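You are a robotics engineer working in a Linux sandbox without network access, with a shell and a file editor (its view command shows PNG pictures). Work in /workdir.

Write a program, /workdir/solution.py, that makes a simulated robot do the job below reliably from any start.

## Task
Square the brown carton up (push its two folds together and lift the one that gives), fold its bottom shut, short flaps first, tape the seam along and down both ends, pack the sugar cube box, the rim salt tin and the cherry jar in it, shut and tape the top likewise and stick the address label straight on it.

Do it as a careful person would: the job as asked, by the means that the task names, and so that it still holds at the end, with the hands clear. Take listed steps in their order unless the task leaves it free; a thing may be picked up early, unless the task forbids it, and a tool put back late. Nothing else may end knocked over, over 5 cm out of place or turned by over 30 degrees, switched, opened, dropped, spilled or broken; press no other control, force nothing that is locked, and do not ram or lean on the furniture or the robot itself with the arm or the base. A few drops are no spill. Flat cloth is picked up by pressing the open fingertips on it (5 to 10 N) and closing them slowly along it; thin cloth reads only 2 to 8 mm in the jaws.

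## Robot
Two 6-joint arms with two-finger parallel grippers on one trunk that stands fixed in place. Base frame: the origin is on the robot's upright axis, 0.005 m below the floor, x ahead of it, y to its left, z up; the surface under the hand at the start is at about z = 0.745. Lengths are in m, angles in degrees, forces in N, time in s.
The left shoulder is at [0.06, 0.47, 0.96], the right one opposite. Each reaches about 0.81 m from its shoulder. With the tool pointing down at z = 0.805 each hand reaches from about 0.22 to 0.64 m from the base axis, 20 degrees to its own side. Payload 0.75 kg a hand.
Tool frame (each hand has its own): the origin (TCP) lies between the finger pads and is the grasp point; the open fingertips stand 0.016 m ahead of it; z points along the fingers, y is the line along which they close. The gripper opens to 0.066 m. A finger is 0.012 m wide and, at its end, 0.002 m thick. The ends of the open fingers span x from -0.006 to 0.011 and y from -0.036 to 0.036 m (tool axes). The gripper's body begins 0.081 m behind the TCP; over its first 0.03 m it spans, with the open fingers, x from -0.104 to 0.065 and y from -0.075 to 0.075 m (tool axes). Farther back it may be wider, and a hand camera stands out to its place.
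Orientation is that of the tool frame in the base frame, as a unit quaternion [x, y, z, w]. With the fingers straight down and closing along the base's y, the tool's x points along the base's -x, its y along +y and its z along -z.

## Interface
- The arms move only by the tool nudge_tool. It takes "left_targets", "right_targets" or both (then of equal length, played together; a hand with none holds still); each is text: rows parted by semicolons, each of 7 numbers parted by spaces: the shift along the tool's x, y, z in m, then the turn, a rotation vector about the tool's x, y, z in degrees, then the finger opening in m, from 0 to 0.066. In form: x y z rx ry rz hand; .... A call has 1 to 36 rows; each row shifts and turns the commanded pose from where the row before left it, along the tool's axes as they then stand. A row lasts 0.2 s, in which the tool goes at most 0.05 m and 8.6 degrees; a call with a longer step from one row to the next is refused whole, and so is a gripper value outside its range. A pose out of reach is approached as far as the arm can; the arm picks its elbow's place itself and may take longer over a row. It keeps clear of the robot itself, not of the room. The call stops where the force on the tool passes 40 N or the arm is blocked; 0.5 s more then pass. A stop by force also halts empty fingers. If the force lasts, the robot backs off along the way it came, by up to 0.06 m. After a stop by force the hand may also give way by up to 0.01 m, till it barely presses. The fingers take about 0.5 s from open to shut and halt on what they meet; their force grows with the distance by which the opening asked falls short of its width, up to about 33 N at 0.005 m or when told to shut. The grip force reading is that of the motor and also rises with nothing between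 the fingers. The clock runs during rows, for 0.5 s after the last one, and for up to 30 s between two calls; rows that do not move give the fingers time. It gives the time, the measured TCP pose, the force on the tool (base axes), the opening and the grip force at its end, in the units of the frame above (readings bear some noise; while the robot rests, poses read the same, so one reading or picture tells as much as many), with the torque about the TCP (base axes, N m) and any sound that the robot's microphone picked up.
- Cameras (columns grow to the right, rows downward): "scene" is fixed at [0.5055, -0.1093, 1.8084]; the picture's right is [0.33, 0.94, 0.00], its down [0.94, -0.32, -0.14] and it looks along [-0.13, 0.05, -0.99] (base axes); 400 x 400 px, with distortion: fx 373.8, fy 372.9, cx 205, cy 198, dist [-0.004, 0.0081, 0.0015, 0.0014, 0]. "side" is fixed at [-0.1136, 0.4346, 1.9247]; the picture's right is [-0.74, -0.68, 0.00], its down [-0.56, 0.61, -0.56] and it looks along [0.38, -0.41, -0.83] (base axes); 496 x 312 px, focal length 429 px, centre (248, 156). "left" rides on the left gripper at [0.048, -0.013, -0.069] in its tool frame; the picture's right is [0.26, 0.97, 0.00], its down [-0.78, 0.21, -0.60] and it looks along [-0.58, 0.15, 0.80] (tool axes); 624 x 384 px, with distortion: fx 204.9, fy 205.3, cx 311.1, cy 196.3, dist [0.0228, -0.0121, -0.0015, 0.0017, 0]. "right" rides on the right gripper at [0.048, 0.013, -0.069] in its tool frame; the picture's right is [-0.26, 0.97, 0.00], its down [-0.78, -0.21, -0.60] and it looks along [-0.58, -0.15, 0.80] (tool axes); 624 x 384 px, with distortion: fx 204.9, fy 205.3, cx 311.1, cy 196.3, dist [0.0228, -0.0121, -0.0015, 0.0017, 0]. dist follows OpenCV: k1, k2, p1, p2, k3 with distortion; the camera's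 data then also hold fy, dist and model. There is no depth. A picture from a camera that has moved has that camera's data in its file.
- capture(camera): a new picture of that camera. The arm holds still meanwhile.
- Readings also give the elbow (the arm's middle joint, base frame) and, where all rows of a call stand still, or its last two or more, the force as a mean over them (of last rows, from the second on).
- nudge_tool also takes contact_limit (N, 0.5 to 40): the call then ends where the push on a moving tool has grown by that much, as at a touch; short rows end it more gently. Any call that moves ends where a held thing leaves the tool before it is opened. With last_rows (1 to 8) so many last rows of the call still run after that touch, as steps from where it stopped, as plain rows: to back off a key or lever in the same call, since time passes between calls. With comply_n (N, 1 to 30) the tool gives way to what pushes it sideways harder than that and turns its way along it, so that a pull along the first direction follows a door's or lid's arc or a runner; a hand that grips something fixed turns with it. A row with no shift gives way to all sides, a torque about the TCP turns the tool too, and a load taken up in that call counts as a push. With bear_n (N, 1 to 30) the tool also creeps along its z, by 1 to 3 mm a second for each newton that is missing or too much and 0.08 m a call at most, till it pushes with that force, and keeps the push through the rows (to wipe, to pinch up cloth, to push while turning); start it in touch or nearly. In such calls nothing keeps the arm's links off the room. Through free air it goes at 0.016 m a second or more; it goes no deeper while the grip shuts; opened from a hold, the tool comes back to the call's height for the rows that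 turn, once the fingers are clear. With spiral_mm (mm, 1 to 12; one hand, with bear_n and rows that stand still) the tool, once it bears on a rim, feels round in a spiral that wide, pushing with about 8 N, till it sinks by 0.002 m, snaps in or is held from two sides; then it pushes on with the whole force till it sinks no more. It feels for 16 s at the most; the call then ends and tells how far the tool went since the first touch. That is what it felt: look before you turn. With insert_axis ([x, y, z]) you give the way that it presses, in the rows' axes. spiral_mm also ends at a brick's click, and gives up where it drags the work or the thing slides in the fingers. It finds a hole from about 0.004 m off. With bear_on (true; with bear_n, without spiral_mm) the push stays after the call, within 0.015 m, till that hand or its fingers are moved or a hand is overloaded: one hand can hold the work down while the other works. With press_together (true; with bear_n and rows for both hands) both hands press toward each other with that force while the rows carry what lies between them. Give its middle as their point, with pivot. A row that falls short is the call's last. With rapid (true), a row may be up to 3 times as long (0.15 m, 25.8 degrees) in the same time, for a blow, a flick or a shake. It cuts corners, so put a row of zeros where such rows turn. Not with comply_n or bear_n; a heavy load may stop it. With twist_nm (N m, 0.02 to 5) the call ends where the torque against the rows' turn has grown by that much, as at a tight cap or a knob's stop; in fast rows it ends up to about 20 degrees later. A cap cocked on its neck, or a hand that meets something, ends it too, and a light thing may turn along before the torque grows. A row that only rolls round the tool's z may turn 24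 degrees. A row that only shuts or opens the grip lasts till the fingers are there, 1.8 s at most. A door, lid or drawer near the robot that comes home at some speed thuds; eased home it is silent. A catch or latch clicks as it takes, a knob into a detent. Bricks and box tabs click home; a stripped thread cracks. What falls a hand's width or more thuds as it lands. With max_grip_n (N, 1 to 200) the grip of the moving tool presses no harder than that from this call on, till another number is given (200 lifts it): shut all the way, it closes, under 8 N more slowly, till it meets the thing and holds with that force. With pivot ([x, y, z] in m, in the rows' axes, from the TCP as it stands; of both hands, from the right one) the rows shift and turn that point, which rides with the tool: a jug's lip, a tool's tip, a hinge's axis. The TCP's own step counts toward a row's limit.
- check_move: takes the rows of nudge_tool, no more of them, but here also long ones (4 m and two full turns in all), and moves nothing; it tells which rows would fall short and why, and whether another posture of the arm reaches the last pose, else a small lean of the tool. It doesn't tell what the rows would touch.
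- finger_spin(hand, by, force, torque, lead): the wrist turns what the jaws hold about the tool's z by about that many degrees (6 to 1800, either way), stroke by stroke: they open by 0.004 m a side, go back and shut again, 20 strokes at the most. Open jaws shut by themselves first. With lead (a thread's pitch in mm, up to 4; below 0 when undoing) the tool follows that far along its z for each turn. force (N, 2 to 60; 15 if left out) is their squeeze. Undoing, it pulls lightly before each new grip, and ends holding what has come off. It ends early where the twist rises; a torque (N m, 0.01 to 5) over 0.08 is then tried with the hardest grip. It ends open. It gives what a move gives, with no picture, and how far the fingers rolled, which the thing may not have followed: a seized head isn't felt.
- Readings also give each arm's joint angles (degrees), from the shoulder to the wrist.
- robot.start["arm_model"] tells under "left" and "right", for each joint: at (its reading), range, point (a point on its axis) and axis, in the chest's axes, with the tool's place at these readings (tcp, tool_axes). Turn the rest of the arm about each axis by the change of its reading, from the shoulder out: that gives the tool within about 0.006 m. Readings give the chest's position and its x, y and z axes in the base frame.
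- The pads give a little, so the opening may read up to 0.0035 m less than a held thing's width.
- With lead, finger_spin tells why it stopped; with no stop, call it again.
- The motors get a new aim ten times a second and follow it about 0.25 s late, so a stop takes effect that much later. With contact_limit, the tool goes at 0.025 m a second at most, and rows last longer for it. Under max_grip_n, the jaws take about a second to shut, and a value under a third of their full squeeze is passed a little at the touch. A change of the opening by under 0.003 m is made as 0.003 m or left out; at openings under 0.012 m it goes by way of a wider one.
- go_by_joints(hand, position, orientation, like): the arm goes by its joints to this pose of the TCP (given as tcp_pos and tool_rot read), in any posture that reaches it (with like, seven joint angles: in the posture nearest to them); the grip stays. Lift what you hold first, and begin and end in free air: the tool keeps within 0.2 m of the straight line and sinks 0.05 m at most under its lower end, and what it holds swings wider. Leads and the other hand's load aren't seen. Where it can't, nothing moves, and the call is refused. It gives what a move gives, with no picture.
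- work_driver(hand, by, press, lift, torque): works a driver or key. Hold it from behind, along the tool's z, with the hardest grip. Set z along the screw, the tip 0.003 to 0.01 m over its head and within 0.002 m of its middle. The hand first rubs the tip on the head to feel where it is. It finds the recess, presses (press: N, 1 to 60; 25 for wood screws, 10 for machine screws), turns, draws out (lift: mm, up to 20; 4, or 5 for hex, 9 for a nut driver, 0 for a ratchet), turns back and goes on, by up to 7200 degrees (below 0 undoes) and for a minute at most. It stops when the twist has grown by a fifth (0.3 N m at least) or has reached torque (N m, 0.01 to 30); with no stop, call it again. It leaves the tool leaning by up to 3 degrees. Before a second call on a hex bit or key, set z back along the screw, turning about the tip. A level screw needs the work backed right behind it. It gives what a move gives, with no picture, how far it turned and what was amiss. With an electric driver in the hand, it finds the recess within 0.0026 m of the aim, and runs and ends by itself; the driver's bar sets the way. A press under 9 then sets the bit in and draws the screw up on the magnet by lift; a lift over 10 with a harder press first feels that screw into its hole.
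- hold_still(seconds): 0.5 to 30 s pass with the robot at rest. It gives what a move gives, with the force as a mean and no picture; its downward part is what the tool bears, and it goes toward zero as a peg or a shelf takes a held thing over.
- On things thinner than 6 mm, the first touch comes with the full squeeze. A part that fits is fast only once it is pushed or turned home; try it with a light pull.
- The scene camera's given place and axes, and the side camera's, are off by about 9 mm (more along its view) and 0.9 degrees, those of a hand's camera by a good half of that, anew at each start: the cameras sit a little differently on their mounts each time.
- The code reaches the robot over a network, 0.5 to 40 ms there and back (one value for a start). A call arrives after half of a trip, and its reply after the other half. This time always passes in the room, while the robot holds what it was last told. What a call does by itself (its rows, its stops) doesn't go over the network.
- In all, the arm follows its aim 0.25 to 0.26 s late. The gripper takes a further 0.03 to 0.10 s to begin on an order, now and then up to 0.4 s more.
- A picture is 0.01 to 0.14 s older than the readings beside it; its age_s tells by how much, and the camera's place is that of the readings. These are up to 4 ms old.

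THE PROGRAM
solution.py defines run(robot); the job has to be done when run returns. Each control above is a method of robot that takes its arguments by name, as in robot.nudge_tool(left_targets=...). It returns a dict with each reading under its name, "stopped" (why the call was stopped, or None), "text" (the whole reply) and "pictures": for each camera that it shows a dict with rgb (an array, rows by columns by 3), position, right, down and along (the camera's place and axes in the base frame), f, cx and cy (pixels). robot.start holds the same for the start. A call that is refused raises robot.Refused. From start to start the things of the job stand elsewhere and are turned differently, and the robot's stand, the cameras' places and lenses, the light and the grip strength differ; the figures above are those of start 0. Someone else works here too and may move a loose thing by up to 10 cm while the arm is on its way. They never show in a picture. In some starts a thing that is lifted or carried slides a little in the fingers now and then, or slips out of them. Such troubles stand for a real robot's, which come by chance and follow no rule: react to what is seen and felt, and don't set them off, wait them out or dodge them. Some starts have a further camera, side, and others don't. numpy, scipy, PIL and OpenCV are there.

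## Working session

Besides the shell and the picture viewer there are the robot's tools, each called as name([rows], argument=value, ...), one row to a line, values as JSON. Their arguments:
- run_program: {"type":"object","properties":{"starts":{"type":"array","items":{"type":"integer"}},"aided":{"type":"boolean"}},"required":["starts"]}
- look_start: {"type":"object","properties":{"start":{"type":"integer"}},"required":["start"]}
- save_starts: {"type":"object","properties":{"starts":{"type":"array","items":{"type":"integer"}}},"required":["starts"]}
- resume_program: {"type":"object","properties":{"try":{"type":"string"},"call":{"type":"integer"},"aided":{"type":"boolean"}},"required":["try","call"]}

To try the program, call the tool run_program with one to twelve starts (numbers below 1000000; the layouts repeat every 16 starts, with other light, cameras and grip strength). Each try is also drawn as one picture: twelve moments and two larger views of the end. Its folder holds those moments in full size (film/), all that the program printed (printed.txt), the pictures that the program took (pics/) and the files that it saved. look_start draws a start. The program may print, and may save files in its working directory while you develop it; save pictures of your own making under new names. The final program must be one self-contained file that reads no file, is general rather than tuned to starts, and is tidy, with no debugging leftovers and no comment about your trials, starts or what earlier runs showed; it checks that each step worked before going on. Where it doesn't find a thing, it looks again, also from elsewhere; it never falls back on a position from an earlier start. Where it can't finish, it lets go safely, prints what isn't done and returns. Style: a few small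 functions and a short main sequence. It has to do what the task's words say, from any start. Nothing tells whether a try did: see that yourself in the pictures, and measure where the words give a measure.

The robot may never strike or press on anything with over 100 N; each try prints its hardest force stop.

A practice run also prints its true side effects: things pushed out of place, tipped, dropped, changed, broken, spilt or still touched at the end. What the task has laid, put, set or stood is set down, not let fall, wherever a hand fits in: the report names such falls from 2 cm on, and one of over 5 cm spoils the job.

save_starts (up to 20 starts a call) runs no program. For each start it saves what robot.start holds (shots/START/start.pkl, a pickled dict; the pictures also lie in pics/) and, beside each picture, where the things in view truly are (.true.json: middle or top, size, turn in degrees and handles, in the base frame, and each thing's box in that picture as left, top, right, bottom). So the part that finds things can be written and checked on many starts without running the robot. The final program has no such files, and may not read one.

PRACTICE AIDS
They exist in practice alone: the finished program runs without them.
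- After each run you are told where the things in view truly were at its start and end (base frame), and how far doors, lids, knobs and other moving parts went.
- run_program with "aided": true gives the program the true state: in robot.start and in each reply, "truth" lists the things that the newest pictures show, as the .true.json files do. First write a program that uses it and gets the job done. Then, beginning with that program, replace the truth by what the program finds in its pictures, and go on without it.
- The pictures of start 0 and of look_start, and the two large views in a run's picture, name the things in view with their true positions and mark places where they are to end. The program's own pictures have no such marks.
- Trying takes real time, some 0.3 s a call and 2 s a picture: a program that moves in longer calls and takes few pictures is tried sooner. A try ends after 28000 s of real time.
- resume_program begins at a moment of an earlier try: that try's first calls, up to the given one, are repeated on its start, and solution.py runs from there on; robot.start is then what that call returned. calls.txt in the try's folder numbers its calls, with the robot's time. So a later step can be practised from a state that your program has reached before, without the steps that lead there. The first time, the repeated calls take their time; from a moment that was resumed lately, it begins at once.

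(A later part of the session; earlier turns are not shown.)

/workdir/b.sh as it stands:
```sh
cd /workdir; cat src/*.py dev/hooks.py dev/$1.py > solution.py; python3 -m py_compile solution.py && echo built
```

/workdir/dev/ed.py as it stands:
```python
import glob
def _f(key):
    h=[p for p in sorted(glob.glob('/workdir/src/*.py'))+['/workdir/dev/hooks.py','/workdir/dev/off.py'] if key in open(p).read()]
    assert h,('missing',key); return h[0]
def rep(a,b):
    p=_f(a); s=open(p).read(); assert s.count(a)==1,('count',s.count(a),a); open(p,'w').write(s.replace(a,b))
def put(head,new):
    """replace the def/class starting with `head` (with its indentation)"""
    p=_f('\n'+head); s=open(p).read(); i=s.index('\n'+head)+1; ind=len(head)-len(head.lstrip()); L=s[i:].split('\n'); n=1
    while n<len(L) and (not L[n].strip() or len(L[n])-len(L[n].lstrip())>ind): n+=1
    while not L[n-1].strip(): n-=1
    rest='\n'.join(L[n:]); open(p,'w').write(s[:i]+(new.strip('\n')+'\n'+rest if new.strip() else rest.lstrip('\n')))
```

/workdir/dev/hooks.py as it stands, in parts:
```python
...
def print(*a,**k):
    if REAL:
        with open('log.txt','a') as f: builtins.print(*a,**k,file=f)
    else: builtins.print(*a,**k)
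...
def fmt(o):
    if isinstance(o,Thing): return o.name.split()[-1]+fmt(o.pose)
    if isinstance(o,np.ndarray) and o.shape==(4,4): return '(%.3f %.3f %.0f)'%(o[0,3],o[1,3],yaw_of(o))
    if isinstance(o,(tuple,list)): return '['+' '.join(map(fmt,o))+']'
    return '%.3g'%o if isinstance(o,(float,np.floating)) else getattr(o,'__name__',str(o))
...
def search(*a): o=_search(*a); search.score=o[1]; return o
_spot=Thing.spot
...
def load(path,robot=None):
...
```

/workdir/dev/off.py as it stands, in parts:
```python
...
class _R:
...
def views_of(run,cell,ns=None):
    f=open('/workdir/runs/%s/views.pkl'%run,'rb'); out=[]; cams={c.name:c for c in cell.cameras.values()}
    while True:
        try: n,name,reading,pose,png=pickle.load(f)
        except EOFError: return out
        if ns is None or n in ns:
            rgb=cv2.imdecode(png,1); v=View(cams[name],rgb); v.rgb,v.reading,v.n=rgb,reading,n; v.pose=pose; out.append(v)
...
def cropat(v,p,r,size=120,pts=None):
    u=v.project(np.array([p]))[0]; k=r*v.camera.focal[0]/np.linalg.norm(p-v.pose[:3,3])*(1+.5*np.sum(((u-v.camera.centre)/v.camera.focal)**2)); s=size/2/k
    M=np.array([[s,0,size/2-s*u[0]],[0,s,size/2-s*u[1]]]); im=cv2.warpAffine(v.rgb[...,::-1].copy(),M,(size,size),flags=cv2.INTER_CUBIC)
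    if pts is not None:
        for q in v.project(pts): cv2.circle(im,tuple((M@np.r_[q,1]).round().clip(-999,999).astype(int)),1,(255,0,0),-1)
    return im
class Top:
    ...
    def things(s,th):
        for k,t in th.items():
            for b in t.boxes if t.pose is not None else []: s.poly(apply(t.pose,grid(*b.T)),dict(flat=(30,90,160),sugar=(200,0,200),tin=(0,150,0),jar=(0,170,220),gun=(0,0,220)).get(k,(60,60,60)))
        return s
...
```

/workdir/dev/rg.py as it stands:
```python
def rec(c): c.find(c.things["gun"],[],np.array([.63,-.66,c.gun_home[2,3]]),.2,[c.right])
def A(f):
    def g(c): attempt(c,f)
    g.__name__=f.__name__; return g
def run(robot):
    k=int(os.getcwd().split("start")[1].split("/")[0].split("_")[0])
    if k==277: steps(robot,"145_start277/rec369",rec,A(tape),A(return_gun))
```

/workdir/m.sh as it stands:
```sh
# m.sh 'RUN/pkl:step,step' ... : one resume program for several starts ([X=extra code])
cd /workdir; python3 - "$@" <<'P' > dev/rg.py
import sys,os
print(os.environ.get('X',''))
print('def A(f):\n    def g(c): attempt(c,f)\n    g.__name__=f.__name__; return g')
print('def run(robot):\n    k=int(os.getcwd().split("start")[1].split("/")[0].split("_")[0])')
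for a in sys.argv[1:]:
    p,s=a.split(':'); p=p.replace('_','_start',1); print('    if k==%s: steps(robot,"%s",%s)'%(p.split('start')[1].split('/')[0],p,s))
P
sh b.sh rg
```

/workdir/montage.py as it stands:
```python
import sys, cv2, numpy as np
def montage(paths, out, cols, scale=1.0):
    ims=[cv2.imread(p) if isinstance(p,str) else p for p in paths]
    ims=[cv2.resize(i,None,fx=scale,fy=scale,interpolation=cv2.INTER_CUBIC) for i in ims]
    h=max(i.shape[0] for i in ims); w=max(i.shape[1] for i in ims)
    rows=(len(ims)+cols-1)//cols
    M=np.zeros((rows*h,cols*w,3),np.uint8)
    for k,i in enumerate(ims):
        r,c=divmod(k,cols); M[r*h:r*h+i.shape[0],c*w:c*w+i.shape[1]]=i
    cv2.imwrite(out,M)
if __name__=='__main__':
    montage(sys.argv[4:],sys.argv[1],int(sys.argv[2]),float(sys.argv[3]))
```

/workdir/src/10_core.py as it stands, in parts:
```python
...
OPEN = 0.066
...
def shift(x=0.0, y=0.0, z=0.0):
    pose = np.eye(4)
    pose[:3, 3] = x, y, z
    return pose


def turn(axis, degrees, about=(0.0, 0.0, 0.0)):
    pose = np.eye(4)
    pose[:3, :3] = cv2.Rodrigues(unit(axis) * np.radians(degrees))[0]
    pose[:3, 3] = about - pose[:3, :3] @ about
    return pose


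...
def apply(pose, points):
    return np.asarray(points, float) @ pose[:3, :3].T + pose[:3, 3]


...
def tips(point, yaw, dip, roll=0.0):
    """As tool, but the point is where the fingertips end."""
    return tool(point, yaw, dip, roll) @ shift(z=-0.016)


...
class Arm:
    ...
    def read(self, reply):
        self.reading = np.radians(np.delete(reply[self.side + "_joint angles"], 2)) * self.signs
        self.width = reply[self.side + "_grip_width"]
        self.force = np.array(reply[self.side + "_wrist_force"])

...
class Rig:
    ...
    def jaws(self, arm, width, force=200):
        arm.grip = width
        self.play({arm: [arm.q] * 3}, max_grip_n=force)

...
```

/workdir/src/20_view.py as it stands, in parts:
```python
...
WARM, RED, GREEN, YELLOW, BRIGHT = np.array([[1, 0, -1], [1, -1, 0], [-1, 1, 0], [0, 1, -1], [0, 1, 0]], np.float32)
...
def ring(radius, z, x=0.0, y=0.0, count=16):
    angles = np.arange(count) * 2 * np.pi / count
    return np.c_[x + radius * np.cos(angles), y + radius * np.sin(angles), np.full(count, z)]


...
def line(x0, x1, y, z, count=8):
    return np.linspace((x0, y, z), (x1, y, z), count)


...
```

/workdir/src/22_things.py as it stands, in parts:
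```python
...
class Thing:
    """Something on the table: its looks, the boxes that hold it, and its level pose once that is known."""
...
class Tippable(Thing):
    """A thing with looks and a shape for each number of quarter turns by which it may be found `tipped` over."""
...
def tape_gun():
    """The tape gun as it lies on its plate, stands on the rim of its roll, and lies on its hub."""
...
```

```bash
cd /workdir && sh tr.sh 146_start277 455 470; cat src/25_eyes.py; sed -n 1,175p src/20_view.py
```

```text
455 descend r[416 -631 919] e[1.4 -4.1 1] f[-13 6 -3] w66.0
458 shove_gun r[433 -625 767] e[3.1 -1.1 -1] f[2 -1 7] w66.0
459 jaws r[432 -624 766] e[2.1 -0.7 -2.1] f[4 -3 8] w54.8
460 jaws r[432 -624 766] e[2.1 -0.7 -2.1] f[4 -2 8] w54.8
461 let_go r[430 -623 802] e[0.1 0.1 -5.4] f[0 0 -15] w51.2
462 rise r[420 -620 1153] e[2.7 -1.2 -7.1] f[2 -1 -14] w51.2
463 swing r[450 -474 1154] e[3.3 -3.9 -5.5] f[3 0 -12] w51.2
464 rise r[450 -474 1154] e[3.3 -3.9 -5.5] f[3 -1 -14] w51.2
465 rise r[449 -472 1160] e[1.9 -2.4 -0] f[2 0 -7] w66.0
466 swing r[236 -321 1160] e[0.3 -2 -0] f[8 3 8] w66.0
467 descend r[239 -318 1097] e[1.7 -1.2 -2.8] f[1 -2 6] w66.0


# ---------------------------------------------------------------- the survey

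SURVEY = [((0.37, 0.12, 1.1, -90, 90, -60), (0.42, -0.34, 1.11, -40, 50, 30)),
          ((0.3, 0.06, 1.03, -30, 80, -30), (0.43, -0.46, 1.0, 0, 100, 90)),
          ((0.26, 0.21, 1.02, -50, 90, -60), (0.28, -0.28, 0.99, 20, 90, 30)),
          ((0.27, 0.08, 1.03, -30, 30, 90), (0.31, -0.31, 1.0, 0, 60, -30)),
          ((0.39, 0.23, 1.09, -40, 100, 60), (0.41, -0.37, 0.99, -10, 30, -90)),
          ((0.26, 0.07, 0.96, -70, 80, 90), (0.44, -0.33, 1.06, 50, 100, -60)),
          ((0.43, 0.02, 0.97, -70, 50, 60), (0.28, -0.44, 1.0, 90, 30, 90)),
          ((0.38, 0.23, 0.98, -70, 50, -30), (0.26, -0.53, 1.06, 20, 50, 0))]
FINGER_CORNERS = np.array([(0.0067, -0.0339, 0.016), (0.0067, 0.0339, 0.016)])


def finger_corners(views):
    """The pixels at which a hand's camera shows the far corners of its open fingertips."""
    view = views[0]
    brightest = np.exp(np.max([view.tone[..., 0] for view in views], 0))
    hand = view.pose @ inverse(view.camera.seat)
    corners = []
    for corner in FINGER_CORNERS:
        expected, beyond = view.project(apply(hand, [corner, corner * (1.07, 0.99, 1.06)]))
        pixels = (expected + grid(np.arange(-36, 37), np.arange(-36, 37))).astype(int)
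        values = brightest[pixels[:, 1], pixels[:, 0]]
        dark = pixels[values < np.percentile(values, [1, 80]) @ (0.6, 0.4)]
        ahead = dark @ unit(beyond - expected)
        corners.append(dark[ahead > ahead.max() - 1].mean(0))
    return np.array(corners)


def calibrate(views, rough):
    """Learns the errors of all cameras and joints from the flat carton's outline. Gives its exact place."""
    albums = {view.camera: [other for other in views if other.camera is view.camera] for view in views}
    inside = apply(rough, grid(np.linspace(-0.11, 0.11, 12), np.linspace(-0.25, 0.08, 16), [0]))
    for camera, album in albums.items():
        tones = np.vstack([sample(view.tone, view.project(inside)) for view in album])
        camera.card = np.median(tones[tones @ WARM > 0.38], 0)
    seats = {camera: camera.seat for camera in albums}
    fingers = {album[0]: finger_corners(album) for camera, album in albums.items() if camera.arm}

    def body(numbers):
        for camera, errors in zip(albums, numbers[4:].reshape(-1, 12)):
            camera.seat = seats[camera] @ twist(errors[:6])
            if camera.arm:
                camera.arm.offset = errors[6:]
        for view in views:
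            view.settle()
        return apply(rough @ place(*numbers[:4]), FLAT)

    def finger_misses():
        return 3 * np.ravel([view.project(apply(view.pose @ inverse(view.camera.seat), FINGER_CORNERS)) - pixels
                             for view, pixels in fingers.items()])

    on_arm = (0.008, 0.008, 0.012, 0.012, 0.012, 0.012, 0.02, 0.012, 0.012, 0.06, 0.03, 0.03)
    fixed = (0.008, 0.008, 0.015, 0.02, 0.02, 0.02, 0, 0, 0, 0, 0, 0)
    spread = np.hstack([(0.1, 0.1, 0.005, 20)] + [on_arm if camera.arm else fixed for camera in albums])
    numbers, _ = fit_edges(views, body, spread, (36, 24, 14, 8, 5, 4), finger_misses)
    body(numbers)
    return rough @ place(*numbers[:4])


# ---------------------------------------------------------------- cameras

class Camera:
    """A camera, its seat (on the tool, or in the room if it has no arm) and the tone in which it shows card."""

    def __init__(self, name, start, arm=None):
        data = start["pictures"][name]
        self.name, self.arm, self.card = name, arm, None
        self.focal = np.array([data["f"], data.get("fy", data["f"])])
        self.centre = np.array([data["cx"], data["cy"]]) - 0.5
        self.dist = np.array(data.get("dist", np.zeros(5)), float)
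        self.seat = shift(*data["position"])
        self.seat[:3, :3] = Rotation.from_matrix(np.column_stack([data["right"], data["down"], data["along"]])).as_matrix()
        if arm:
            self.seat = inverse(arm.pose) @ self.seat

    def look(self, robot):
        return View(self, robot.capture(camera=self.name)["pictures"][self.name]["rgb"])


class View:
    """One picture, as logarithms of its colours, and the place it was taken from."""

    def __init__(self, camera, rgb):
        self.camera = camera
        self.tone = np.log(cv2.GaussianBlur(rgb.astype(np.float32), (0, 0), 0.8) + 6)
        self.reading = camera.arm and camera.arm.reading
        self.settle()

    def settle(self):
        """Places the view by what is now known about its camera and arm."""
        arm = self.camera.arm
        self.pose = arm.fk(self.reading + arm.offset) @ self.camera.seat if arm else self.camera.seat

    @cached_property
    def figure(self):
        """How much each pixel looks like what is sought: card, unless set otherwise. The robot counts as unknown."""
        relative = self.tone - self.camera.card
        card = np.clip(1 + (relative[..., 0] - relative[..., 2]) / 0.36, -0.1, 1.1)
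        dark = ((relative[..., 0] < -0.55) & (card < 0.45)).astype(np.uint8)
        card[cv2.dilate(cv2.erode(dark, np.ones((5, 5))), np.ones((9, 9))) > 0] = np.nan
        return card

    def project(self, points):
        x, y, z = np.moveaxis((points - self.pose[:3, 3]) @ self.pose[:3, :3], -1, 0)
        x, y = np.where(z > 0.01, (x, y), 9) / np.maximum(z, 0.01)
        k1, k2, p1, p2, k3 = self.camera.dist
        r = np.minimum(x * x + y * y, 4)
        gain = 1 + r * (k1 + r * (k2 + r * k3)) + 2 * np.clip(p1 * y + p2 * x, -0.1, 0.1)
        return np.stack([x * gain + p2 * r, y * gain + p1 * r], -1) * self.camera.focal + self.camera.centre


def sample(image, pixels):
    """The image's values at any array of pixels; not a number outside it."""
    flat = np.clip(pixels, -9, 9999).astype(np.float32).reshape(-1, pixels.shape[-2], 2)
    values = cv2.remap(image, flat, None, cv2.INTER_LINEAR, borderValue=(np.nan,) * 4)
    return values.reshape(pixels.shape[:-1] + image.shape[2:])


def outline(view, corners):
    """Points along the silhouette of a convex body, as mixes of its corners, with their outward normals."""
    rays = corners - view.pose[:3, 3]
    ahead = unit(np.sum(rays / np.linalg.norm(rays, axis=1)[:, None], 0))
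    across = np.linalg.svd([ahead])[2][1:]
    ring = cv2.convexHull((rays @ across.T / np.maximum(rays @ ahead, 1e-3)[:, None]).astype(np.float32),
                          returnPoints=False)[:, 0]
    single, mixes, steps = np.eye(len(corners)), [], []
    lengths = np.linalg.norm(corners[ring] - corners[np.roll(ring, 1)], axis=1)
    for a, b, count in zip(ring, np.roll(ring, 1), lengths // min(0.012, 0.9 * lengths.max())):
        for share in np.linspace(0.05, 0.95, int(count)):
            mixes.append(single[a] + share * (single[b] - single[a]))
            steps.append(0.001 * unit(corners[b] - corners[a]))
    points = np.array(mixes) @ corners
    pixels = view.project(points)
    normals = (view.project(points + steps) - pixels)[:, ::-1] * (1, -1)
    outward = pixels - view.project(0.99 * points + 0.01 * corners.mean(0))
    normals *= (np.sign(np.sum(normals * outward, 1)) / (np.linalg.norm(normals, axis=1) + 1e-9))[:, None]
    return np.array(mixes), pixels, normals


def figure_edges(view, corners, reach):
    """Where the figure ends in a picture, within `reach` pixels of the body's expected silhouette."""
    mixes, pixels, normals = outline(view, corners)
    steps = np.arange(-reach - 3, reach + 3.1, 0.5)
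    profiles = sample(view.figure, pixels[:, None] + normals[:, None] * steps[:, None])
    falls = np.nan_to_num(sliding_window_view(profiles, 13, axis=1) @ np.sign(np.arange(6, -7, -1)) / 6)
    best = np.argmax(falls - 0.15 * np.abs(steps[6:-6]) / max(reach, 10), 1)
    seen = falls.max(1) > 0.5
    return mixes[seen], (pixels + normals * steps[6:-6][best, None])[seen], normals[seen]


def fit_edges(views, body, spread, reaches, further=list):
    """Fits the numbers that `body` turns into corners to the figure's edges. Gives them, and how many edge points agree."""
    guess = np.zeros(len(spread))
    for reach in reaches:
        found = [figure_edges(view, body(guess * spread), reach) for view in views]

        def misses(trial):
            corners = body(trial * spread)
            return [np.sum((view.project(mixes @ corners) - pixels) * normals, 1)
                    for view, (mixes, pixels, normals) in zip(views, found)]

        def costs(trial):
            miss = np.hstack(misses(trial)) / max(0.7, reach / 6)
            return np.r_[np.sign(miss) * np.sqrt(np.log1p(miss ** 2)), trial, further()]

        guess = least_squares(costs, guess, max_nfev=8).x
    return guess * spread, np.sum(np.abs(np.hstack(misses(guess))) < 2)


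# ---------------------------------------------------------------- finding things by their looks

WARM, RED, GREEN, YELLOW, BRIGHT = np.array([[1, 0, -1], [1, -1, 0], [-1, 1, 0], [0, 1, -1], [0, 1, 0]], np.float32)
ROUND = [np.nan]


def ring(radius, z, x=0.0, y=0.0, count=16):
    angles = np.arange(count) * 2 * np.pi / count
    return np.c_[x + radius * np.cos(angles), y + radius * np.sin(angles), np.full(count, z)]


def arc(radius, z, degrees):
    return np.array([radius * heading(yaw) + z * Z for yaw in np.linspace(-degrees, degrees, 9)])


def line(x0, x1, y, z, count=8):
    return np.linspace((x0, y, z), (x1, y, z), count)


def border(x0, x1, y0, y1, z, gap):
    """Points just inside the sides of a level rectangle, and points just outside them."""
    xs, ys = np.linspace(x0, x1, 7)[1:-1], np.linspace(y0, y1, 7)[1:-1]
    return [np.r_[grid(xs, (y0 - out, y1 + out), [z]), grid((x0 - out, x1 + out), ys, [z])] for out in (-gap, gap)]


def likeness(views, marks, spots, floor):
    """How well the best views show a thing at each spot (x, y, yaw), from 0 to 1.

    A mark is two rows of points on the thing, the colour in which the first should exceed the second
    (None: any), and by how much. The marks of a round thing turn to face each view."""
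    scores = np.ones((len(views), len(spots)))
    for score, view in zip(scores, views):
        facing = np.arctan2(view.pose[1, 3] - spots[:, 1:2], view.pose[0, 3] - spots[:, :1])
        yaws = np.where(np.isnan(spots[:, 2:]), facing, np.radians(spots[:, 2:]))
        alive, cos, sin = np.arange(len(spots)), np.cos(yaws), np.sin(yaws)
        for inner, outer, colour, contrast in marks:
            x, y, z = np.r_[inner, outer].T
            for i in np.array_split(alive, 1 + len(alive) // 2000) if len(alive) else []:
                points = [spots[i, :1] + cos[i] * x - sin[i] * y, spots[i, 1:2] + sin[i] * x + cos[i] * y,
                          floor + z + 0 * cos[i]]
                tones = sample(view.tone, view.project(np.stack(points, -1)))
                step = np.nan_to_num(tones[:, :len(inner)] - tones[:, len(inner):])
                step = np.abs(step).max(-1) if colour is None else step @ colour
                score[i] *= np.tanh(np.maximum(1.25 * step / contrast - 0.25, 0)).mean(1)
            alive = np.flatnonzero(score)
    return np.sort(scores ** (1 / len(marks)), 0)[-3:].mean(0)


def search(views, marks, floor, xs, ys, yaws):
    """The pose at which a thing shows best in a region, and its likeness there. The first two marks guide the search."""
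    spots = grid(xs, ys, yaws)
    scores = likeness(views, marks[:2], spots, floor)
    around = grid(*[(axis[1] - axis[0]) * np.array([-1, 0, 1]) if len(axis) > 1 else [0] for axis in (xs, ys, yaws)])
    many = 40 + len(spots) // 500
    for keep, scale in ((10 * many, 0.33), (many, 0.33), (20, 0.2), (10, 0.12), (5, 0.07), (3, 0.04)):
        spots = (spots[np.argsort(scores)[-keep:], None] + scale * around).reshape(-1, 3)
        scores = likeness(views, marks, spots, floor)
    x, y, yaw = spots[np.argmax(scores)]
    return place(x, y, floor, np.nan_to_num(yaw)), scores.max()
```

```bash
cd /workdir && cat dev/off.py | head -120; cat e.sh; ls runs/146_start277/*.pkl; grep -n "capture" runs/146_start277/calls.txt | awk -F'[: ]' '$2>369{printf "%s ", $2}'; grep -n "def jaws" -A22 src/10_core.py
```

```text
import os; os.environ["OMP_NUM_THREADS"]="1"; os.environ["OPENBLAS_NUM_THREADS"]="1"
import sys,pickle,glob
for f in sorted(glob.glob('/workdir/src/*.py'))+['/workdir/dev/hooks.py']: exec(compile(open(f).read(),f,'exec'))
sys.path.insert(0,'/workdir')
from montage import montage
class _R:
    Refused=KeyError; n=0; T={}; H=[]
    def __init__(s,k=4): s.start=pickle.load(open('/workdir/shots/%d/start.pkl'%k,'rb'))
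WORLD=pickle.load(open('/workdir/dev/world.pkl','rb'))
class Dry(Cell):
    def play(s,paths,**o):
        worst=1
        for i in range(max(map(len,paths.values()))):
            B=[]
            for a in s.arms:
                q=paths[a][min(i,len(paths[a])-1)] if a in paths else a.q; P=a.chain(q)[1]
                B.append(np.r_[a.balls(q),np.c_[np.linspace(P[3],P[2],8)[5:],[.035]*3],np.c_[np.linspace(P[0],P[2],6),[.035]*6]])
            worst=min(worst,(np.linalg.norm(B[0][:,None,:3]-B[1][:,:3],axis=2)-B[0][:,3:]-B[1][:,3]).min())
        if worst<.012: print('!ARMS %s %.0f'%([(x.name,x.lineno) for x in traceback.extract_stack() if x.name not in('play','move','<module>','rise','swing','enter','bear','jaws')][-1],worst*1e3),end='; ')
        for a,p in paths.items(): Dry.land(s,a,p[-1])
    def trace(s,routes,step,degrees):
        P=super().trace(routes,step,degrees)
        for a,p in P.items():
            q=np.degrees([a.q]+p); m=np.abs(q[:,4]).min()
            if m<3.5 and np.ptp(q[:,3])+50*(q[0,4]*q[-1,4]<0)>40: print('!SING %s %s q4 %d/%d/%d q3 %d/%d'%([(x.name,x.lineno) for x in traceback.extract_stack() if x.name not in('trace','move','<module>','bear','feel')][-1],a.side[0],q[0,4],m,q[-1,4],q[0,3],q[-1,3]),end='; ')
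        return P
    def look(s,*a): return []
    def shows(s,m): return 'not cell.shows' not in traceback.extract_stack()[-2].line
    def land(s,a,q): a.goal=a.reading=q-a.offset
    def jump(s,a,q): s.land(a,q); return True
    def wait(s): pass
    def confirm(s,*a): pass
    def find(s,t,v,near,r,arms): s.watch(arms,near,.36)
    def holds(s,*a): pass
    feel=Rehearsal.feel; touch_table=Rehearsal.touch_table
    def locate(s,*shapes,arms=None):
        s.watch(arms or s.arms,apply(shapes[0].pose,.06*Z),0.37); s.carton=shapes[0]
        if s.rng: s.carton.pose=s.carton.pose@place(*s.rng.normal(0,.003,2),0,s.rng.normal(0,1.5))
        return s.carton
    rng=None
def dry(k):
    seed,k=divmod(k,100); c=Dry(_R(k%16)); c.rng=seed and np.random.default_rng(seed*100+k); J=(lambda:place(*c.rng.normal(0,.004,2),0,0)) if seed else lambda:np.eye(4); G=J(); flat=c.carton; flat.pose=G@WORLD[k]['flat']
    for n,t in c.things.items(): t.pose=G@WORLD[k][n]
    c.table=pickle.load(open('/workdir/dev/tables.pkl','rb'))[k]; c.gun_home=c.things['gun'].pose
    return c
def views_of(run,cell,ns=None):
    f=open('/workdir/runs/%s/views.pkl'%run,'rb'); out=[]; cams={c.name:c for c in cell.cameras.values()}
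    while True:
        try: n,name,reading,pose,png=pickle.load(f)
        except EOFError: return out
        if ns is None or n in ns:
            rgb=cv2.imdecode(png,1); v=View(cams[name],rgb); v.rgb,v.reading,v.n=rgb,reading,n; v.pose=pose; out.append(v)
def rectify(v,T,xr,yr,res=.001):
    xs=np.arange(*xr,res); ys=np.arange(*yr,res)[::-1]; G=np.stack(np.meshgrid(xs,ys),-1); uv=v.project(apply(T,np.dstack([G,0*G[...,0]]))).astype(np.float32)
    im=cv2.remap(v.rgb[...,::-1].copy(),uv[...,0],uv[...,1],cv2.INTER_CUBIC)
    for x in np.arange(np.ceil(xr[0]/.02),xr[1]/.02):
        for y in np.arange(np.ceil(yr[0]/.02),yr[1]/.02): cv2.drawMarker(im,(int(round((x*.02-xr[0])/res)),int(round((ys[0]-y*.02)/res))),(255,0,0),cv2.MARKER_CROSS,11 if x==y==0 else 3)
    return im
def cropat(v,p,r,size=120,pts=None):
    u=v.project(np.array([p]))[0]; k=r*v.camera.focal[0]/np.linalg.norm(p-v.pose[:3,3])*(1+.5*np.sum(((u-v.camera.centre)/v.camera.focal)**2)); s=size/2/k
    M=np.array([[s,0,size/2-s*u[0]],[0,s,size/2-s*u[1]]]); im=cv2.warpAffine(v.rgb[...,::-1].copy(),M,(size,size),flags=cv2.INTER_CUBIC)
    if pts is not None:
        for q in v.project(pts): cv2.circle(im,tuple((M@np.r_[q,1]).round().clip(-999,999).astype(int)),1,(255,0,0),-1)
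    return im
class Top:
    def __init__(s,k=240,txt=''):
        s.k=k; s.im=np.full((int(k*.95),int(k*1.3),3),255,np.uint8); s.poly(np.array([[0,-.65,0],[.18,-.65,0],[.18,.65,0],[0,.65,0]]),(150,150,150))
        for x in np.arange(0,1,.1):
            for y in np.arange(-.8,.5,.1): cv2.circle(s.im,tuple(s.px(np.array([[x,y]]))[0]),int(abs(y)<.01),(120,120,120),-1)
        for y in (-.47,.47): cv2.circle(s.im,tuple(s.px(np.array([[.06,y]]))[0]),4,(0,0,0),-1)
        cv2.putText(s.im,txt,(2,12),0,.45,(0,0,0)); cv2.rectangle(s.im,(0,0),s.im.shape[1::-1],(0,0,0))
    def px(s,p): return np.c_[(.48-p[:,1])*s.k,(.95-p[:,0])*s.k].round().astype(np.int32)
    def poly(s,p,c): cv2.polylines(s.im,[cv2.convexHull(s.px(p))],True,c,1,cv2.LINE_AA)
    def things(s,th):
        for k,t in th.items():
            for b in t.boxes if t.pose is not None else []: s.poly(apply(t.pose,grid(*b.T)),dict(flat=(30,90,160),sugar=(200,0,200),tin=(0,150,0),jar=(0,170,220),gun=(0,0,220)).get(k,(60,60,60)))
        return s
def why(cell,motion,option,things):
    names=['base']+[t.name.split()[-1] for t in things for b in t.boxes]; worst={}
    class W(Rehearsal):
        def leave(s,room): s.k=getattr(s,'k','joint'); worst[s.k]=min(worst.get(s.k,1),room); s.k='joint'
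        def avoid(s,*a): s.k='avoid'; super().avoid(*a)
        def stand(s,p): s.k='table'; super().stand(p)
        def also(s,m,*a): s.k=m.__name__; super().also(m,*a)
        def fill(s,points,radii=0.):
            out=np.abs(points@s.frames[:,:3,:3].transpose(0,2,1)+s.frames[:,None,:3,3])-s.halves; d=np.linalg.norm(np.maximum(out,0),axis=2)+np.minimum(out.max(2),0)-radii
            for n,row in zip(names,d): j=row.argmin(); s.k=n+('/r%d'%(radii[j]*1e3) if np.ndim(radii) else '/box'); s.leave(row[j])
    try: motion(W(cell,things,-1),*option)
    except Failed as e: worst[str(e)]=-1
    return ' '.join('%s=%d'%(k,v*1e3) for k,v in sorted(worst.items(),key=lambda kv:kv[1]) if v<.011)
def choose(cell,motion,options,things,*a):
    t=time.time(); options,o2=itertools.tee(options)
    try: o=_choose(cell,motion,options,things,*a)
    except Failed: o=next(o2); print('NO',motion.__name__,fmt(o),why(cell,motion,o,things)); raise
    print('%s %.0fs'%(motion.__name__,time.time()-t),fmt(o).replace('carton',''),why(cell,motion,o,things),end='; '); return o

def survey_of(run):
    k=int(run.split('start')[1]); c=Cell(_R(k))
    if run[:3]=='056':
        ds,T=pickle.load(open('/workdir/runs/%s/views.pkl'%run,'rb')); cams={a and a.side:k for a,k in c.cameras.items()}; vs=[]
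        for d in ds: v=View(cams[d['arm']],d['rgb']); v.rgb=d['rgb']; v.reading=d.get('reading'); v.settle(); vs.append(v)
        return c,vs
    vs=views_of(run,c,range(38)); [v.settle() for v in vs]; return c,vs
def dryload(path):
    c=load(path,_R()); c.__class__=Dry; c.look=lambda *a:[]; return c
def upto(k,n,quiet=True):
    import io
    c=dry(k); fs=[f for _,*g in JOB for f in g]
    with contextlib.redirect_stdout(io.StringIO()):
        for f in fs[:n]: f(c)
    return c
cd /workdir; (echo "exec(open('/workdir/dev/ed.py').read())"; cat) | python3 -
runs/146_start277/fail.pkl
runs/146_start277/joints.pkl
runs/146_start277/loc429.pkl
runs/146_start277/loc452.pkl
runs/146_start277/loc470.pkl
runs/146_start277/loc493.pkl
runs/146_start277/rec376.pkl
runs/146_start277/views.pkl
375 376 381 393 405 406 411 417 418 428 429 434 440 441 451 452 457 469 470 475 481 482 492 493 498 510 522 523 528 534 535 536 422:    def jaws(self, arm, width, force=200):
423-        arm.grip = width
424-        self.play({arm: [arm.q] * 3}, max_grip_n=force)
425-
426-    def bear(self, arm, newtons):
427-        """Has a hand press down where it stands, until told otherwise."""
428-        for arm.push in np.linspace(arm.push, -newtons * Z, 3)[1:]:
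429-            self.move({arm: [arm.aim]})
```

```bash
cd /workdir && sh e.sh <<'E'
rep("self.jaws(arm, max(arm.grip, 0.02))","self.jaws(arm, min(arm.width + 0.02, OPEN))")
E
cat > tmp/g1.py <<'E'
exec(open('dev/off.py').read())
c=load('146_start277/fail.pkl',_R()) if 0 else load('146_start277/fail',_R())
vs=views_of('146_start277',c,[405,406,411,417,434,440,457,522,528,534])
ims=[]
for v in vs:
    p=np.array([.43,-.6,.78]) if v.n<460 else np.array([.405,-.484,.78])
    im=cropat(v,p,.17,330); cv2.putText(im,str(v.n),(2,14),0,.5,(0,255,0)); ims.append(im)
cv2.imwrite('tmp/g1.png',np.vstack([np.hstack(ims[:5]),np.hstack(ims[5:])]))
E
python3 tmp/g1.py; grep -n "truth" dev/hooks.py | cut -c1-250
```

```text
13:        for t in o.get('truth') or []: s.T[t['name']]=dict(t,n=s.n)
71:def truth_locate(cell,*shapes,**k):
```

View /workdir/tmp/g1.png

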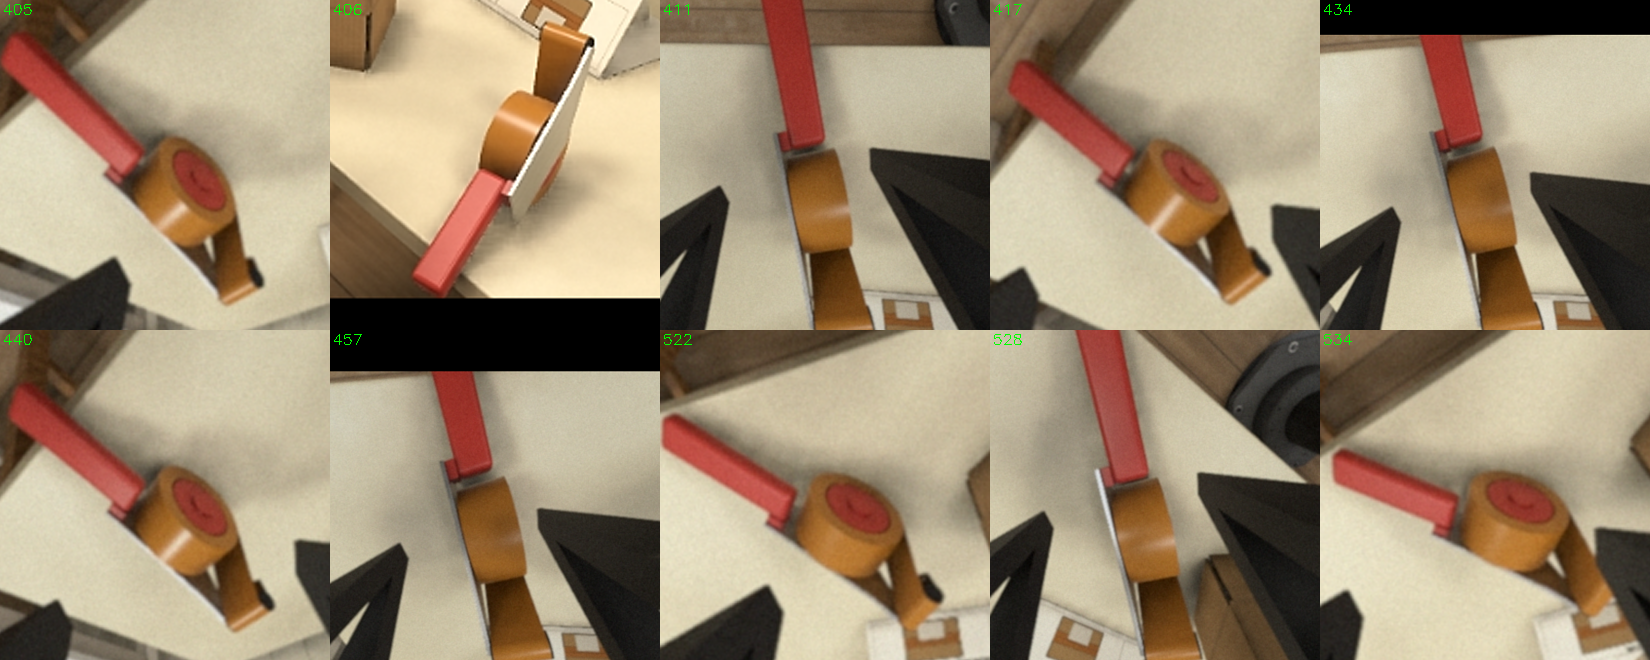

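```bash
cd /workdir && sh e.sh <<'E'
put("def tape_gun(", '''def tape_gun():
    """The tape gun as it lies on its plate, stands on the rim of its roll, and lies on its hub."""
    def stripe(points, inner, outer):
        return [np.r_[points - y * Y, points + y * Y] for y in (inner, outer)]

    tip = shift(0.033, -0.019, 0.055) @ turn(Y, -22) @ turn(X, -90) @ shift(-0.033, -0.008, -0.029)
    core, hub, roll, beyond = (ring(radius, 0.054, 0.036, 0.008) for radius in (0.018, 0.033, 0.042, 0.075))
    handle, ridge = line(-0.145, -0.04, -0.019, 0.045), apply(tip, line(-0.13, -0.026, -0.03, 0.029, 14))
    rough, sharp = (*stripe(handle, 0, 0.035), RED, 0.35), (*stripe(handle, 0.007, 0.015), None, 0.4)
    rim = apply(tip, ring(0.05, 0.029, 0.036, 0.008, 32)[20:30])
    bare_hub, bare_roll = hub[10:15] - 0.054 * Y, roll[10:15] - 0.054 * Y
    postures = [([(core, beyond, RED, 0.35), rough, (hub, roll, RED - YELLOW, 0.5), sharp],
                 [[(-0.154, -0.03, 0), (-0.02, -0.008, 0.045)], [(-0.022, -0.047, 0), (0.088, 0.063, 0.058)],
                  [(0.07, -0.063, 0), (0.154, 0.01, 0.058)]]),
                ([(*stripe(ridge, 0, 0.045), RED, 0.35), (ridge[:-6:-1], rim[:5], RED - YELLOW, 0.8),
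                  (*stripe(rim, 0, 0.085), WARM, 0.5), (*stripe(ridge, 0.01, 0.024), None, 0.4)],
                 [[(-0.155, -0.048, 0), (0.13, 0.01, 0.165)]]),
                ([(bare_roll, bare_roll + 0.05 * Y, WARM, 0.9), rough, (bare_hub, bare_roll, RED - YELLOW, 0.5), sharp],
                 [[(-0.154, -0.03, 0), (-0.04, -0.008, 0.045)], [(-0.04, -0.101, 0), (0.154, 0.025, 0.058)]])]
    return Tippable(*(Thing("tape gun", marks, boxes, 0.015, range(-90, 91, 8)) for marks, boxes in postures))
''')
E
ls tmp/*.py -t | head -12; cat $(ls -t tmp/g*.py | sed -n 2p) | head -50
```

```text
tmp/g1.py
tmp/a.py
tmp/a2.py
tmp/b.py
tmp/x.py
tmp/clean_129.py
tmp/all.py
tmp/q.py
tmp/p.py
tmp/q3.py
tmp/q2.py
tmp/tb.py
```

```bash
cd /workdir && cat tmp/a.py; echo ----; cat tmp/a2.py; echo ---; cat tmp/b.py; grep -n "def load" -A14 dev/hooks.py | cut -c1-200; grep -n "spot" dev/hooks.py | cut -c1-300
```

```text
exec(open('dev/off.py').read())
c=load('142_start277/fail337',_R())
vs=[v for v in views_of('146_start277',c) if v.camera.name=='right']; print([v.n for v in vs])
ims=[cv2.resize(v.rgb[...,::-1],(390,240),interpolation=cv2.INTER_AREA) for v in vs][:8]
ims+=[0*ims[0]]*(-len(ims)%4)
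cv2.imwrite('tmp/a.png',np.vstack([np.hstack(ims[i:i+4]) for i in range(0,len(ims),4)]))
----
exec(open('dev/off.py').read())
D=[]
for run,p,n0,yaw in (('135_start256',(.346,.102,.773),725,141),('135_start264',(.372,.123,.757),515,-59)):
    f=sorted(glob.glob('runs/%s/fail*.pkl'%run))[-1]; c=_U(open(f,'rb')).load()[2]; D.append((views_of(run,c,range(n0,n0+75)),np.array([p[0]+.02,p[1]-.01,c.carton.pose[2,3]]),p,yaw))
F=known_things()['jar'].fallen; o=[]
for vs,near,p,yaw in D:
    for S in ([3],[4],[6],[8],[13],[4,5],[3,4,5],[4,5,6,7]):
        s=_spot(F,[vs[i] for i in S],near,.2 if len(S)>1 else .06); o.append((search.score,wrap(yaw_of(F.pose)-yaw),apply(inverse(F.pose),p)[1]*1e3))
o=np.array(o); print('sc',(o[:,0]*10).round().astype(int),'yaw',o[:,1].round().astype(int),'y rms %.1f'%o[:,2].std())
---
exec(open('dev/off.py').read())
c=upto(2,5); F=c.carton.frame; L,R=c.arms; L.grip=0
for x in (-.03,-.05,-.07):
  for yaw in (-35,-42):
    q=L.ik(F@tips([x,.066,.06],yaw,32,-30)); A=L.balls(q); out=[]
    for droop in (0,22):
        hold_gun(R, inverse(GUN_GRASP) @ turn(Y, droop, GUN_PADS)); R.grip=.02; row=[]
        P=[roller_at(F,R.held,*st) for st in [(0,ON_TOP,80),(-.06,ON_TOP,80),(-0.122, ON_TOP, 80),(-0.13, ON_TOP, 45),(-0.141, 0.064, 25),(-ON_WALL,.015,22),(-0.142,.015, 40),(-0.15, 0, 65),(-0.165, -0.015, 75)]]
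        for aside in (0,15,30): a=F@shift(*-0.075*heading(-aside))@inverse(F)@P[8]; P+=[a,shift(z=.06)@a]
        for p in P:
            b=np.vstack([HAND_BALLS,R.load[1]]); B=np.c_[apply(p,b[:,:3]),b[:,3]]; row.append('%d'%(1e3*(np.linalg.norm(A[:,None,:3]-B[:,:3],axis=2)-A[:,3:]-B[:,3]).min()))
        print(x,yaw,droop,*row)
124:def load(path,robot=None):
125-    n,cams,cell=_U(open('/workdir/runs/'+path+'.pkl','rb')).load(); CAMS[:]=cams; cell.robot=robot
126-    if robot: robot.n=n
127-    c=cell.carton; cell.views=[]; cell.daring=0
128-    for a in cell.arms:
129-        if not a.load[0]: a.load=NO_LOAD
130-    if isinstance(c,Carton): cell.carton=Carton(c.pose,c.roll,*c.ends); cell.carton.skew=c.skew
131-    k=int(path.split('start')[1].split('/')[0]); TB=pickle.load(open('/workdir/dev/tables.pkl','rb'))
132-    if int(path[:3])<116: cell.table=TB.get(k,TB[k%16])
133-    fresh={t.name:t for t in known_things().values()}
134-    for a in cell.arms: a.cargo=getattr(a,'cargo',None)
135-    for k_,t in list(cell.things.items()):
136-        if not hasattr(t,'postures') and (k_ in('gun','jar') or not hasattr(t,'tipped')):
137-            cell.things[k_]=fresh[t.name].at(t.pose)
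138-            for a in cell.arms:
104:_spot=Thing.spot
106:def spot(s,views,near,reach,*a):
107:    ok=_spot(s,views,near,reach,*a); n,dy=TRUE.get(s.name,(s.name,0)); t=SPY[0].T.get(n) if SPY else None
108:    print('  spot',s.name.split()[-1],'%.2f'%search.score,fmt(s.pose) if ok else 'NO',*([((s.pose[:2,3]-t['centre'][:2])*1e3).round(),'%.0f'%wrap(yaw_of(s.pose)-t['yaw']-dy) if len(s.yaws)>1 else ''] if t and ok else []),end=';' if reach>.21 else '\n'); return ok
109:Thing.spot=spot; SPY=[]
```

```bash
cd /workdir && sed -n 135,142p dev/hooks.py && sh e.sh <<'E'
rep("""    for k_,t in list(cell.things.items()):
        if not hasattr(t,'postures')""","""    for k_,t in list(cell.things.items()):
        if hasattr(t,'postures'): t.postures=fresh[t.name].postures; t.marks=t.postures[t.tipped].marks
        if not hasattr(t,'postures')""")
E
cat > tmp/g2.py <<'E'
exec(open('dev/off.py').read())
c=load('146_start277/fail',_R()); z=c.gun_home[2,3]
V={v.n:v for v in views_of('146_start277',c)}
P=tape_gun().postures
for S,near in [(s,(.44,-.6)) for s in ([405,406],[411],[417,418],[411,417,418],[434],[440,441],[457])]+[(s,(.405,-.484)) for s in ([522,523],[528],[534,535])]+[([375,376],(.47,-.52)),([381],(.47,-.52)),([481,482],(.38,-.49))]:
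    print(S,end=' ')
    for p in P:
        s=_spot(p,[V[n] for n in S],np.r_[near,z],.15 if len(S)>1 else .06); print('%.2f'%search.score,fmt(p.pose) if s else '-',end=' | ')
    print()
E
python3 tmp/g2.py; grep -i "gun" runs/146_start277/*.txt | grep -v printed | head -5 | cut -c1-300; ls runs/146_start277 runs/144*/ | head -40
```

```text
    for k_,t in list(cell.things.items()):
        if not hasattr(t,'postures') and (k_ in('gun','jar') or not hasattr(t,'tipped')):
            cell.things[k_]=fresh[t.name].at(t.pose)
            for a in cell.arms:
                if a.cargo is t: a.cargo=cell.things[k_]
    for t in cell.besides():
        if t.name in fresh and not isinstance(t,Tippable): t.marks,t.boxes,t.yaws,t.round=fresh[t.name].marks,fresh[t.name].boxes,fresh[t.name].yaws,fresh[t.name].round
    return cell
[405, 406] 0.38 (0.437 -0.584 20) | 0.77 (0.434 -0.591 23) | 0.36 (0.327 -0.631 64) | 
[411] 0.39 (0.478 -0.598 15) | 0.96 (0.435 -0.603 18) | 0.49 (0.445 -0.541 51) | 
[417, 418] 0.34 (0.441 -0.589 28) | 0.81 (0.433 -0.594 23) | 0.37 (0.405 -0.549 49) | 
[411, 417, 418] 0.27 - | 0.86 (0.433 -0.596 22) | 0.34 (0.404 -0.550 49) | 
[434] 0.36 (0.479 -0.606 11) | 0.83 (0.435 -0.599 21) | 0.46 (0.440 -0.543 51) | 
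[440, 441] 0.38 (0.440 -0.588 26) | 0.79 (0.434 -0.593 23) | 0.36 (0.323 -0.625 56) | 
[457] 0.34 (0.477 -0.604 11) | 0.80 (0.437 -0.603 16) | 0.48 (0.447 -0.537 50) | 
[522, 523] 0.42 (0.411 -0.498 48) | 0.91 (0.407 -0.487 57) | 0.43 (0.329 -0.550 79) | 
[528] 0.39 (0.446 -0.453 53) | 0.93 (0.408 -0.484 59) | 0.50 (0.388 -0.427 83) | 
[534, 535] 0.42 (0.414 -0.495 49) | 0.91 (0.406 -0.487 57) | 0.44 (0.332 -0.543 76) | 
[375, 376] 0.22 - | 0.42 (0.556 -0.508 45) | 0.48 (0.467 -0.522 50) | 
[381] 0.38 (0.500 -0.548 26) | 0.53 (0.468 -0.552 27) | 0.92 (0.466 -0.521 49) | 
[481, 482] 0.36 (0.409 -0.521 20) | 0.40 (0.455 -0.480 51) | 0.74 (0.375 -0.493 47) | 
runs/146_start277/log.txt:  spot gun 0.22 NO
runs/146_start277/log.txt:  spot gun 0.26 NO
runs/146_start277/log.txt:  spot gun 0.48 (0.467 -0.522 50)
runs/146_start277/log.txt: ?room_to_tape 0s [(0.399 -0.178 -43) 118 0] room 15; ?shove_gun 0s no; plan move_it_away 0s room 15 [(0.467 -0.522 20)]
runs/146_start277/log.txt: plan remove 0s room 15 [shove_gun gun(0.467 -0.522 50) (0.467 -0.522 20) 90 0]
runs/144_start277/:
calls.txt
film
film.png
joints.pkl
loc362.pkl
loc385.pkl
loc420.pkl
loc516.pkl
log.txt
pics
printed.txt
rec362.pkl
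return_gun535.pkl
solution.py
tape516.pkl
trace.txt
views.pkl

runs/146_start277:
calls.txt
fail.pkl
film
film.png
joints.pkl
loc429.pkl
loc452.pkl
loc470.pkl
loc493.pkl
log.txt
pics
printed.txt
rec376.pkl
solution.py
trace.txt
views.pkl
```

```bash
cd /workdir && sh e.sh <<'E'
rep("tips([-0.052 - 0.008 * gun.tipped, -0.019, 0.018], 0, dip, roll)","tips([-0.072 if gun.tipped else -0.052, -0.019, 0.018], 0, dip, roll)")
E
X='def rec(c): c.find(c.things["gun"],[],np.array([.63,-.66,c.gun_home[2,3]]),.2,[c.right])' sh m.sh 145_277/rec369:rec,'A(tape)','A(return_gun)'; awk 'length>124{print FILENAME": "FNR}' src/*.py
```

```text
built
```

resume_program(try="145_start277", call=369, aided=true)

```text
start 277: the program ran to its end; ended at 871 s after 134 calls; force stops 0; side effects: none; picture: runs/147_start277/film.png
truly, at the start (base frame, m): brown carton middle [0.485, -0.222, 0.733], turned -89.0 degrees; sugar cube box middle [0.289, -0.013, 0.748], turned -69.0 degrees; brown carton inside top [0.436, -0.223, 0.819], turned -89.0 degrees; rim salt tin middle [0.437, 0.182, 0.748], turned 88.0 degrees; cherry jar middle [0.337, 0.171, 0.761], turned -63.0 degrees; address label middle [0.566, 0.072, 0.806], turned -69.0 degrees; brown carton left bottom flap middle [0.389, -0.189, 0.739], turned to 0.0 degrees (shut 90.0, open 0.0); brown carton front bottom flap middle [0.386, -0.224, 0.733], turned to 0.0 degrees (shut 90.0, open 0.0); brown carton left wall middle [0.484, -0.187, 0.739], turned to 2.0 degrees (shut 90.0, open 0.0); label feeder middle [0.59, 0.082, 0.768], turned -69.0 degrees; brown carton back bottom flap middle [0.39, -0.394, 0.742], turned to 0.0 degrees (shut 90.0, open 0.0); brown carton left top flap middle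 [0.579, -0.185, 0.739], turned to 0.0 degrees (shut 90.0, open 0.0); brown carton right bottom flap middle [0.395, -0.429, 0.736], turned to -0.0 degrees (shut 90.0, open 0.0); brown carton back wall middle [0.489, -0.392, 0.742], turned to 178.0 degrees (shut 90.0, open 0.0); brown carton front top flap middle [0.584, -0.22, 0.733], turned to 0.0 degrees (shut 90.0, open 0.0); brown carton right wall middle [0.49, -0.427, 0.736], turned to 2.0 degrees (shut 90.0, open 0.0)
truly, at the end (base frame, m): brown carton middle [0.336, -0.245, 0.872], turned -44.0 degrees; sugar cube box middle [0.286, -0.002, 0.748], turned -67.0 degrees; brown carton inside top [0.396, -0.183, 0.922], turned -44.0 degrees; rim salt tin middle [0.437, 0.182, 0.748], turned 88.0 degrees; cherry jar middle [0.337, 0.171, 0.761], turned -63.0 degrees; address label middle [0.566, 0.072, 0.806], turned -69.0 degrees; red tape gun middle [0.66, -0.627, 0.76], turned 27.0 degrees; brown carton left bottom flap middle [0.338, -0.125, 0.924], turned to 90.0 degrees (shut 90.0, open 0.0); brown carton left wall middle [0.306, -0.096, 0.872], turned to 92.0 degrees (shut 90.0, open 0.0); brown carton back bottom flap middle [0.422, -0.147, 0.928], turned to 90.3 degrees (shut 90.0, open 0.0); brown carton front bottom flap middle [0.366, -0.214, 0.928], turned to 90.2 degrees (shut 90.0, open 0.0); brown carton back wall middle [0.452, -0.116, 0.872], turned to 88.0 degrees (shut 90.0, open 0.0); brown carton right bottom flap middle [0.45, -0.236, 0.924], turned to 90.0 degrees (shut 90.0, open 0.0); brown carton left top flap middle [0.306, -0.096, 0.777], turned to 0.0 degrees (shut 90.0, open 0.0); brown carton back top flap middle [0.452, -0.116, 0.773], turned to 0.6 degrees (shut 90.0, open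 0.0); brown carton right wall middle [0.482, -0.265, 0.872], turned to 92.0 degrees (shut 90.0, open 0.0)
truly, parts that move: brown carton left bottom flap turns from 90 (shut) to 0 (open) degrees: 0 at the start, 0 to 90 on the way, 90 at the end; brown carton front bottom flap turns from 90 (shut) to 0 (open) degrees: 0 at the start, 0 to 90.3 on the way, 90.2 at the end; brown carton left wall turns from 90 (shut) to 0 (open) degrees: 2 at the start, 2 to 92.1 on the way, 92 at the end; brown carton back bottom flap turns from 90 (shut) to 0 (open) degrees: 0 at the start, 0 to 90.3 on the way, 90.3 at the end; brown carton left top flap turns from 90 (shut) to 0 (open) degrees: 0 at the start, 0 to 0 on the way, 0 at the end; brown carton right bottom flap turns from 90 (shut) to 0 (open) degrees: -0 at the start, -0 to 90 on the way, 90 at the end; brown carton back wall turns from 90 (shut) to 0 (open) degrees: 178 at the start, 87.9 to 178 on the way, 88 at the end; brown carton front top flap turns from 90 (shut) to 0 (open) degrees: 0 at the start, 0 to 1.7 on the way, 1.2 at the end
```

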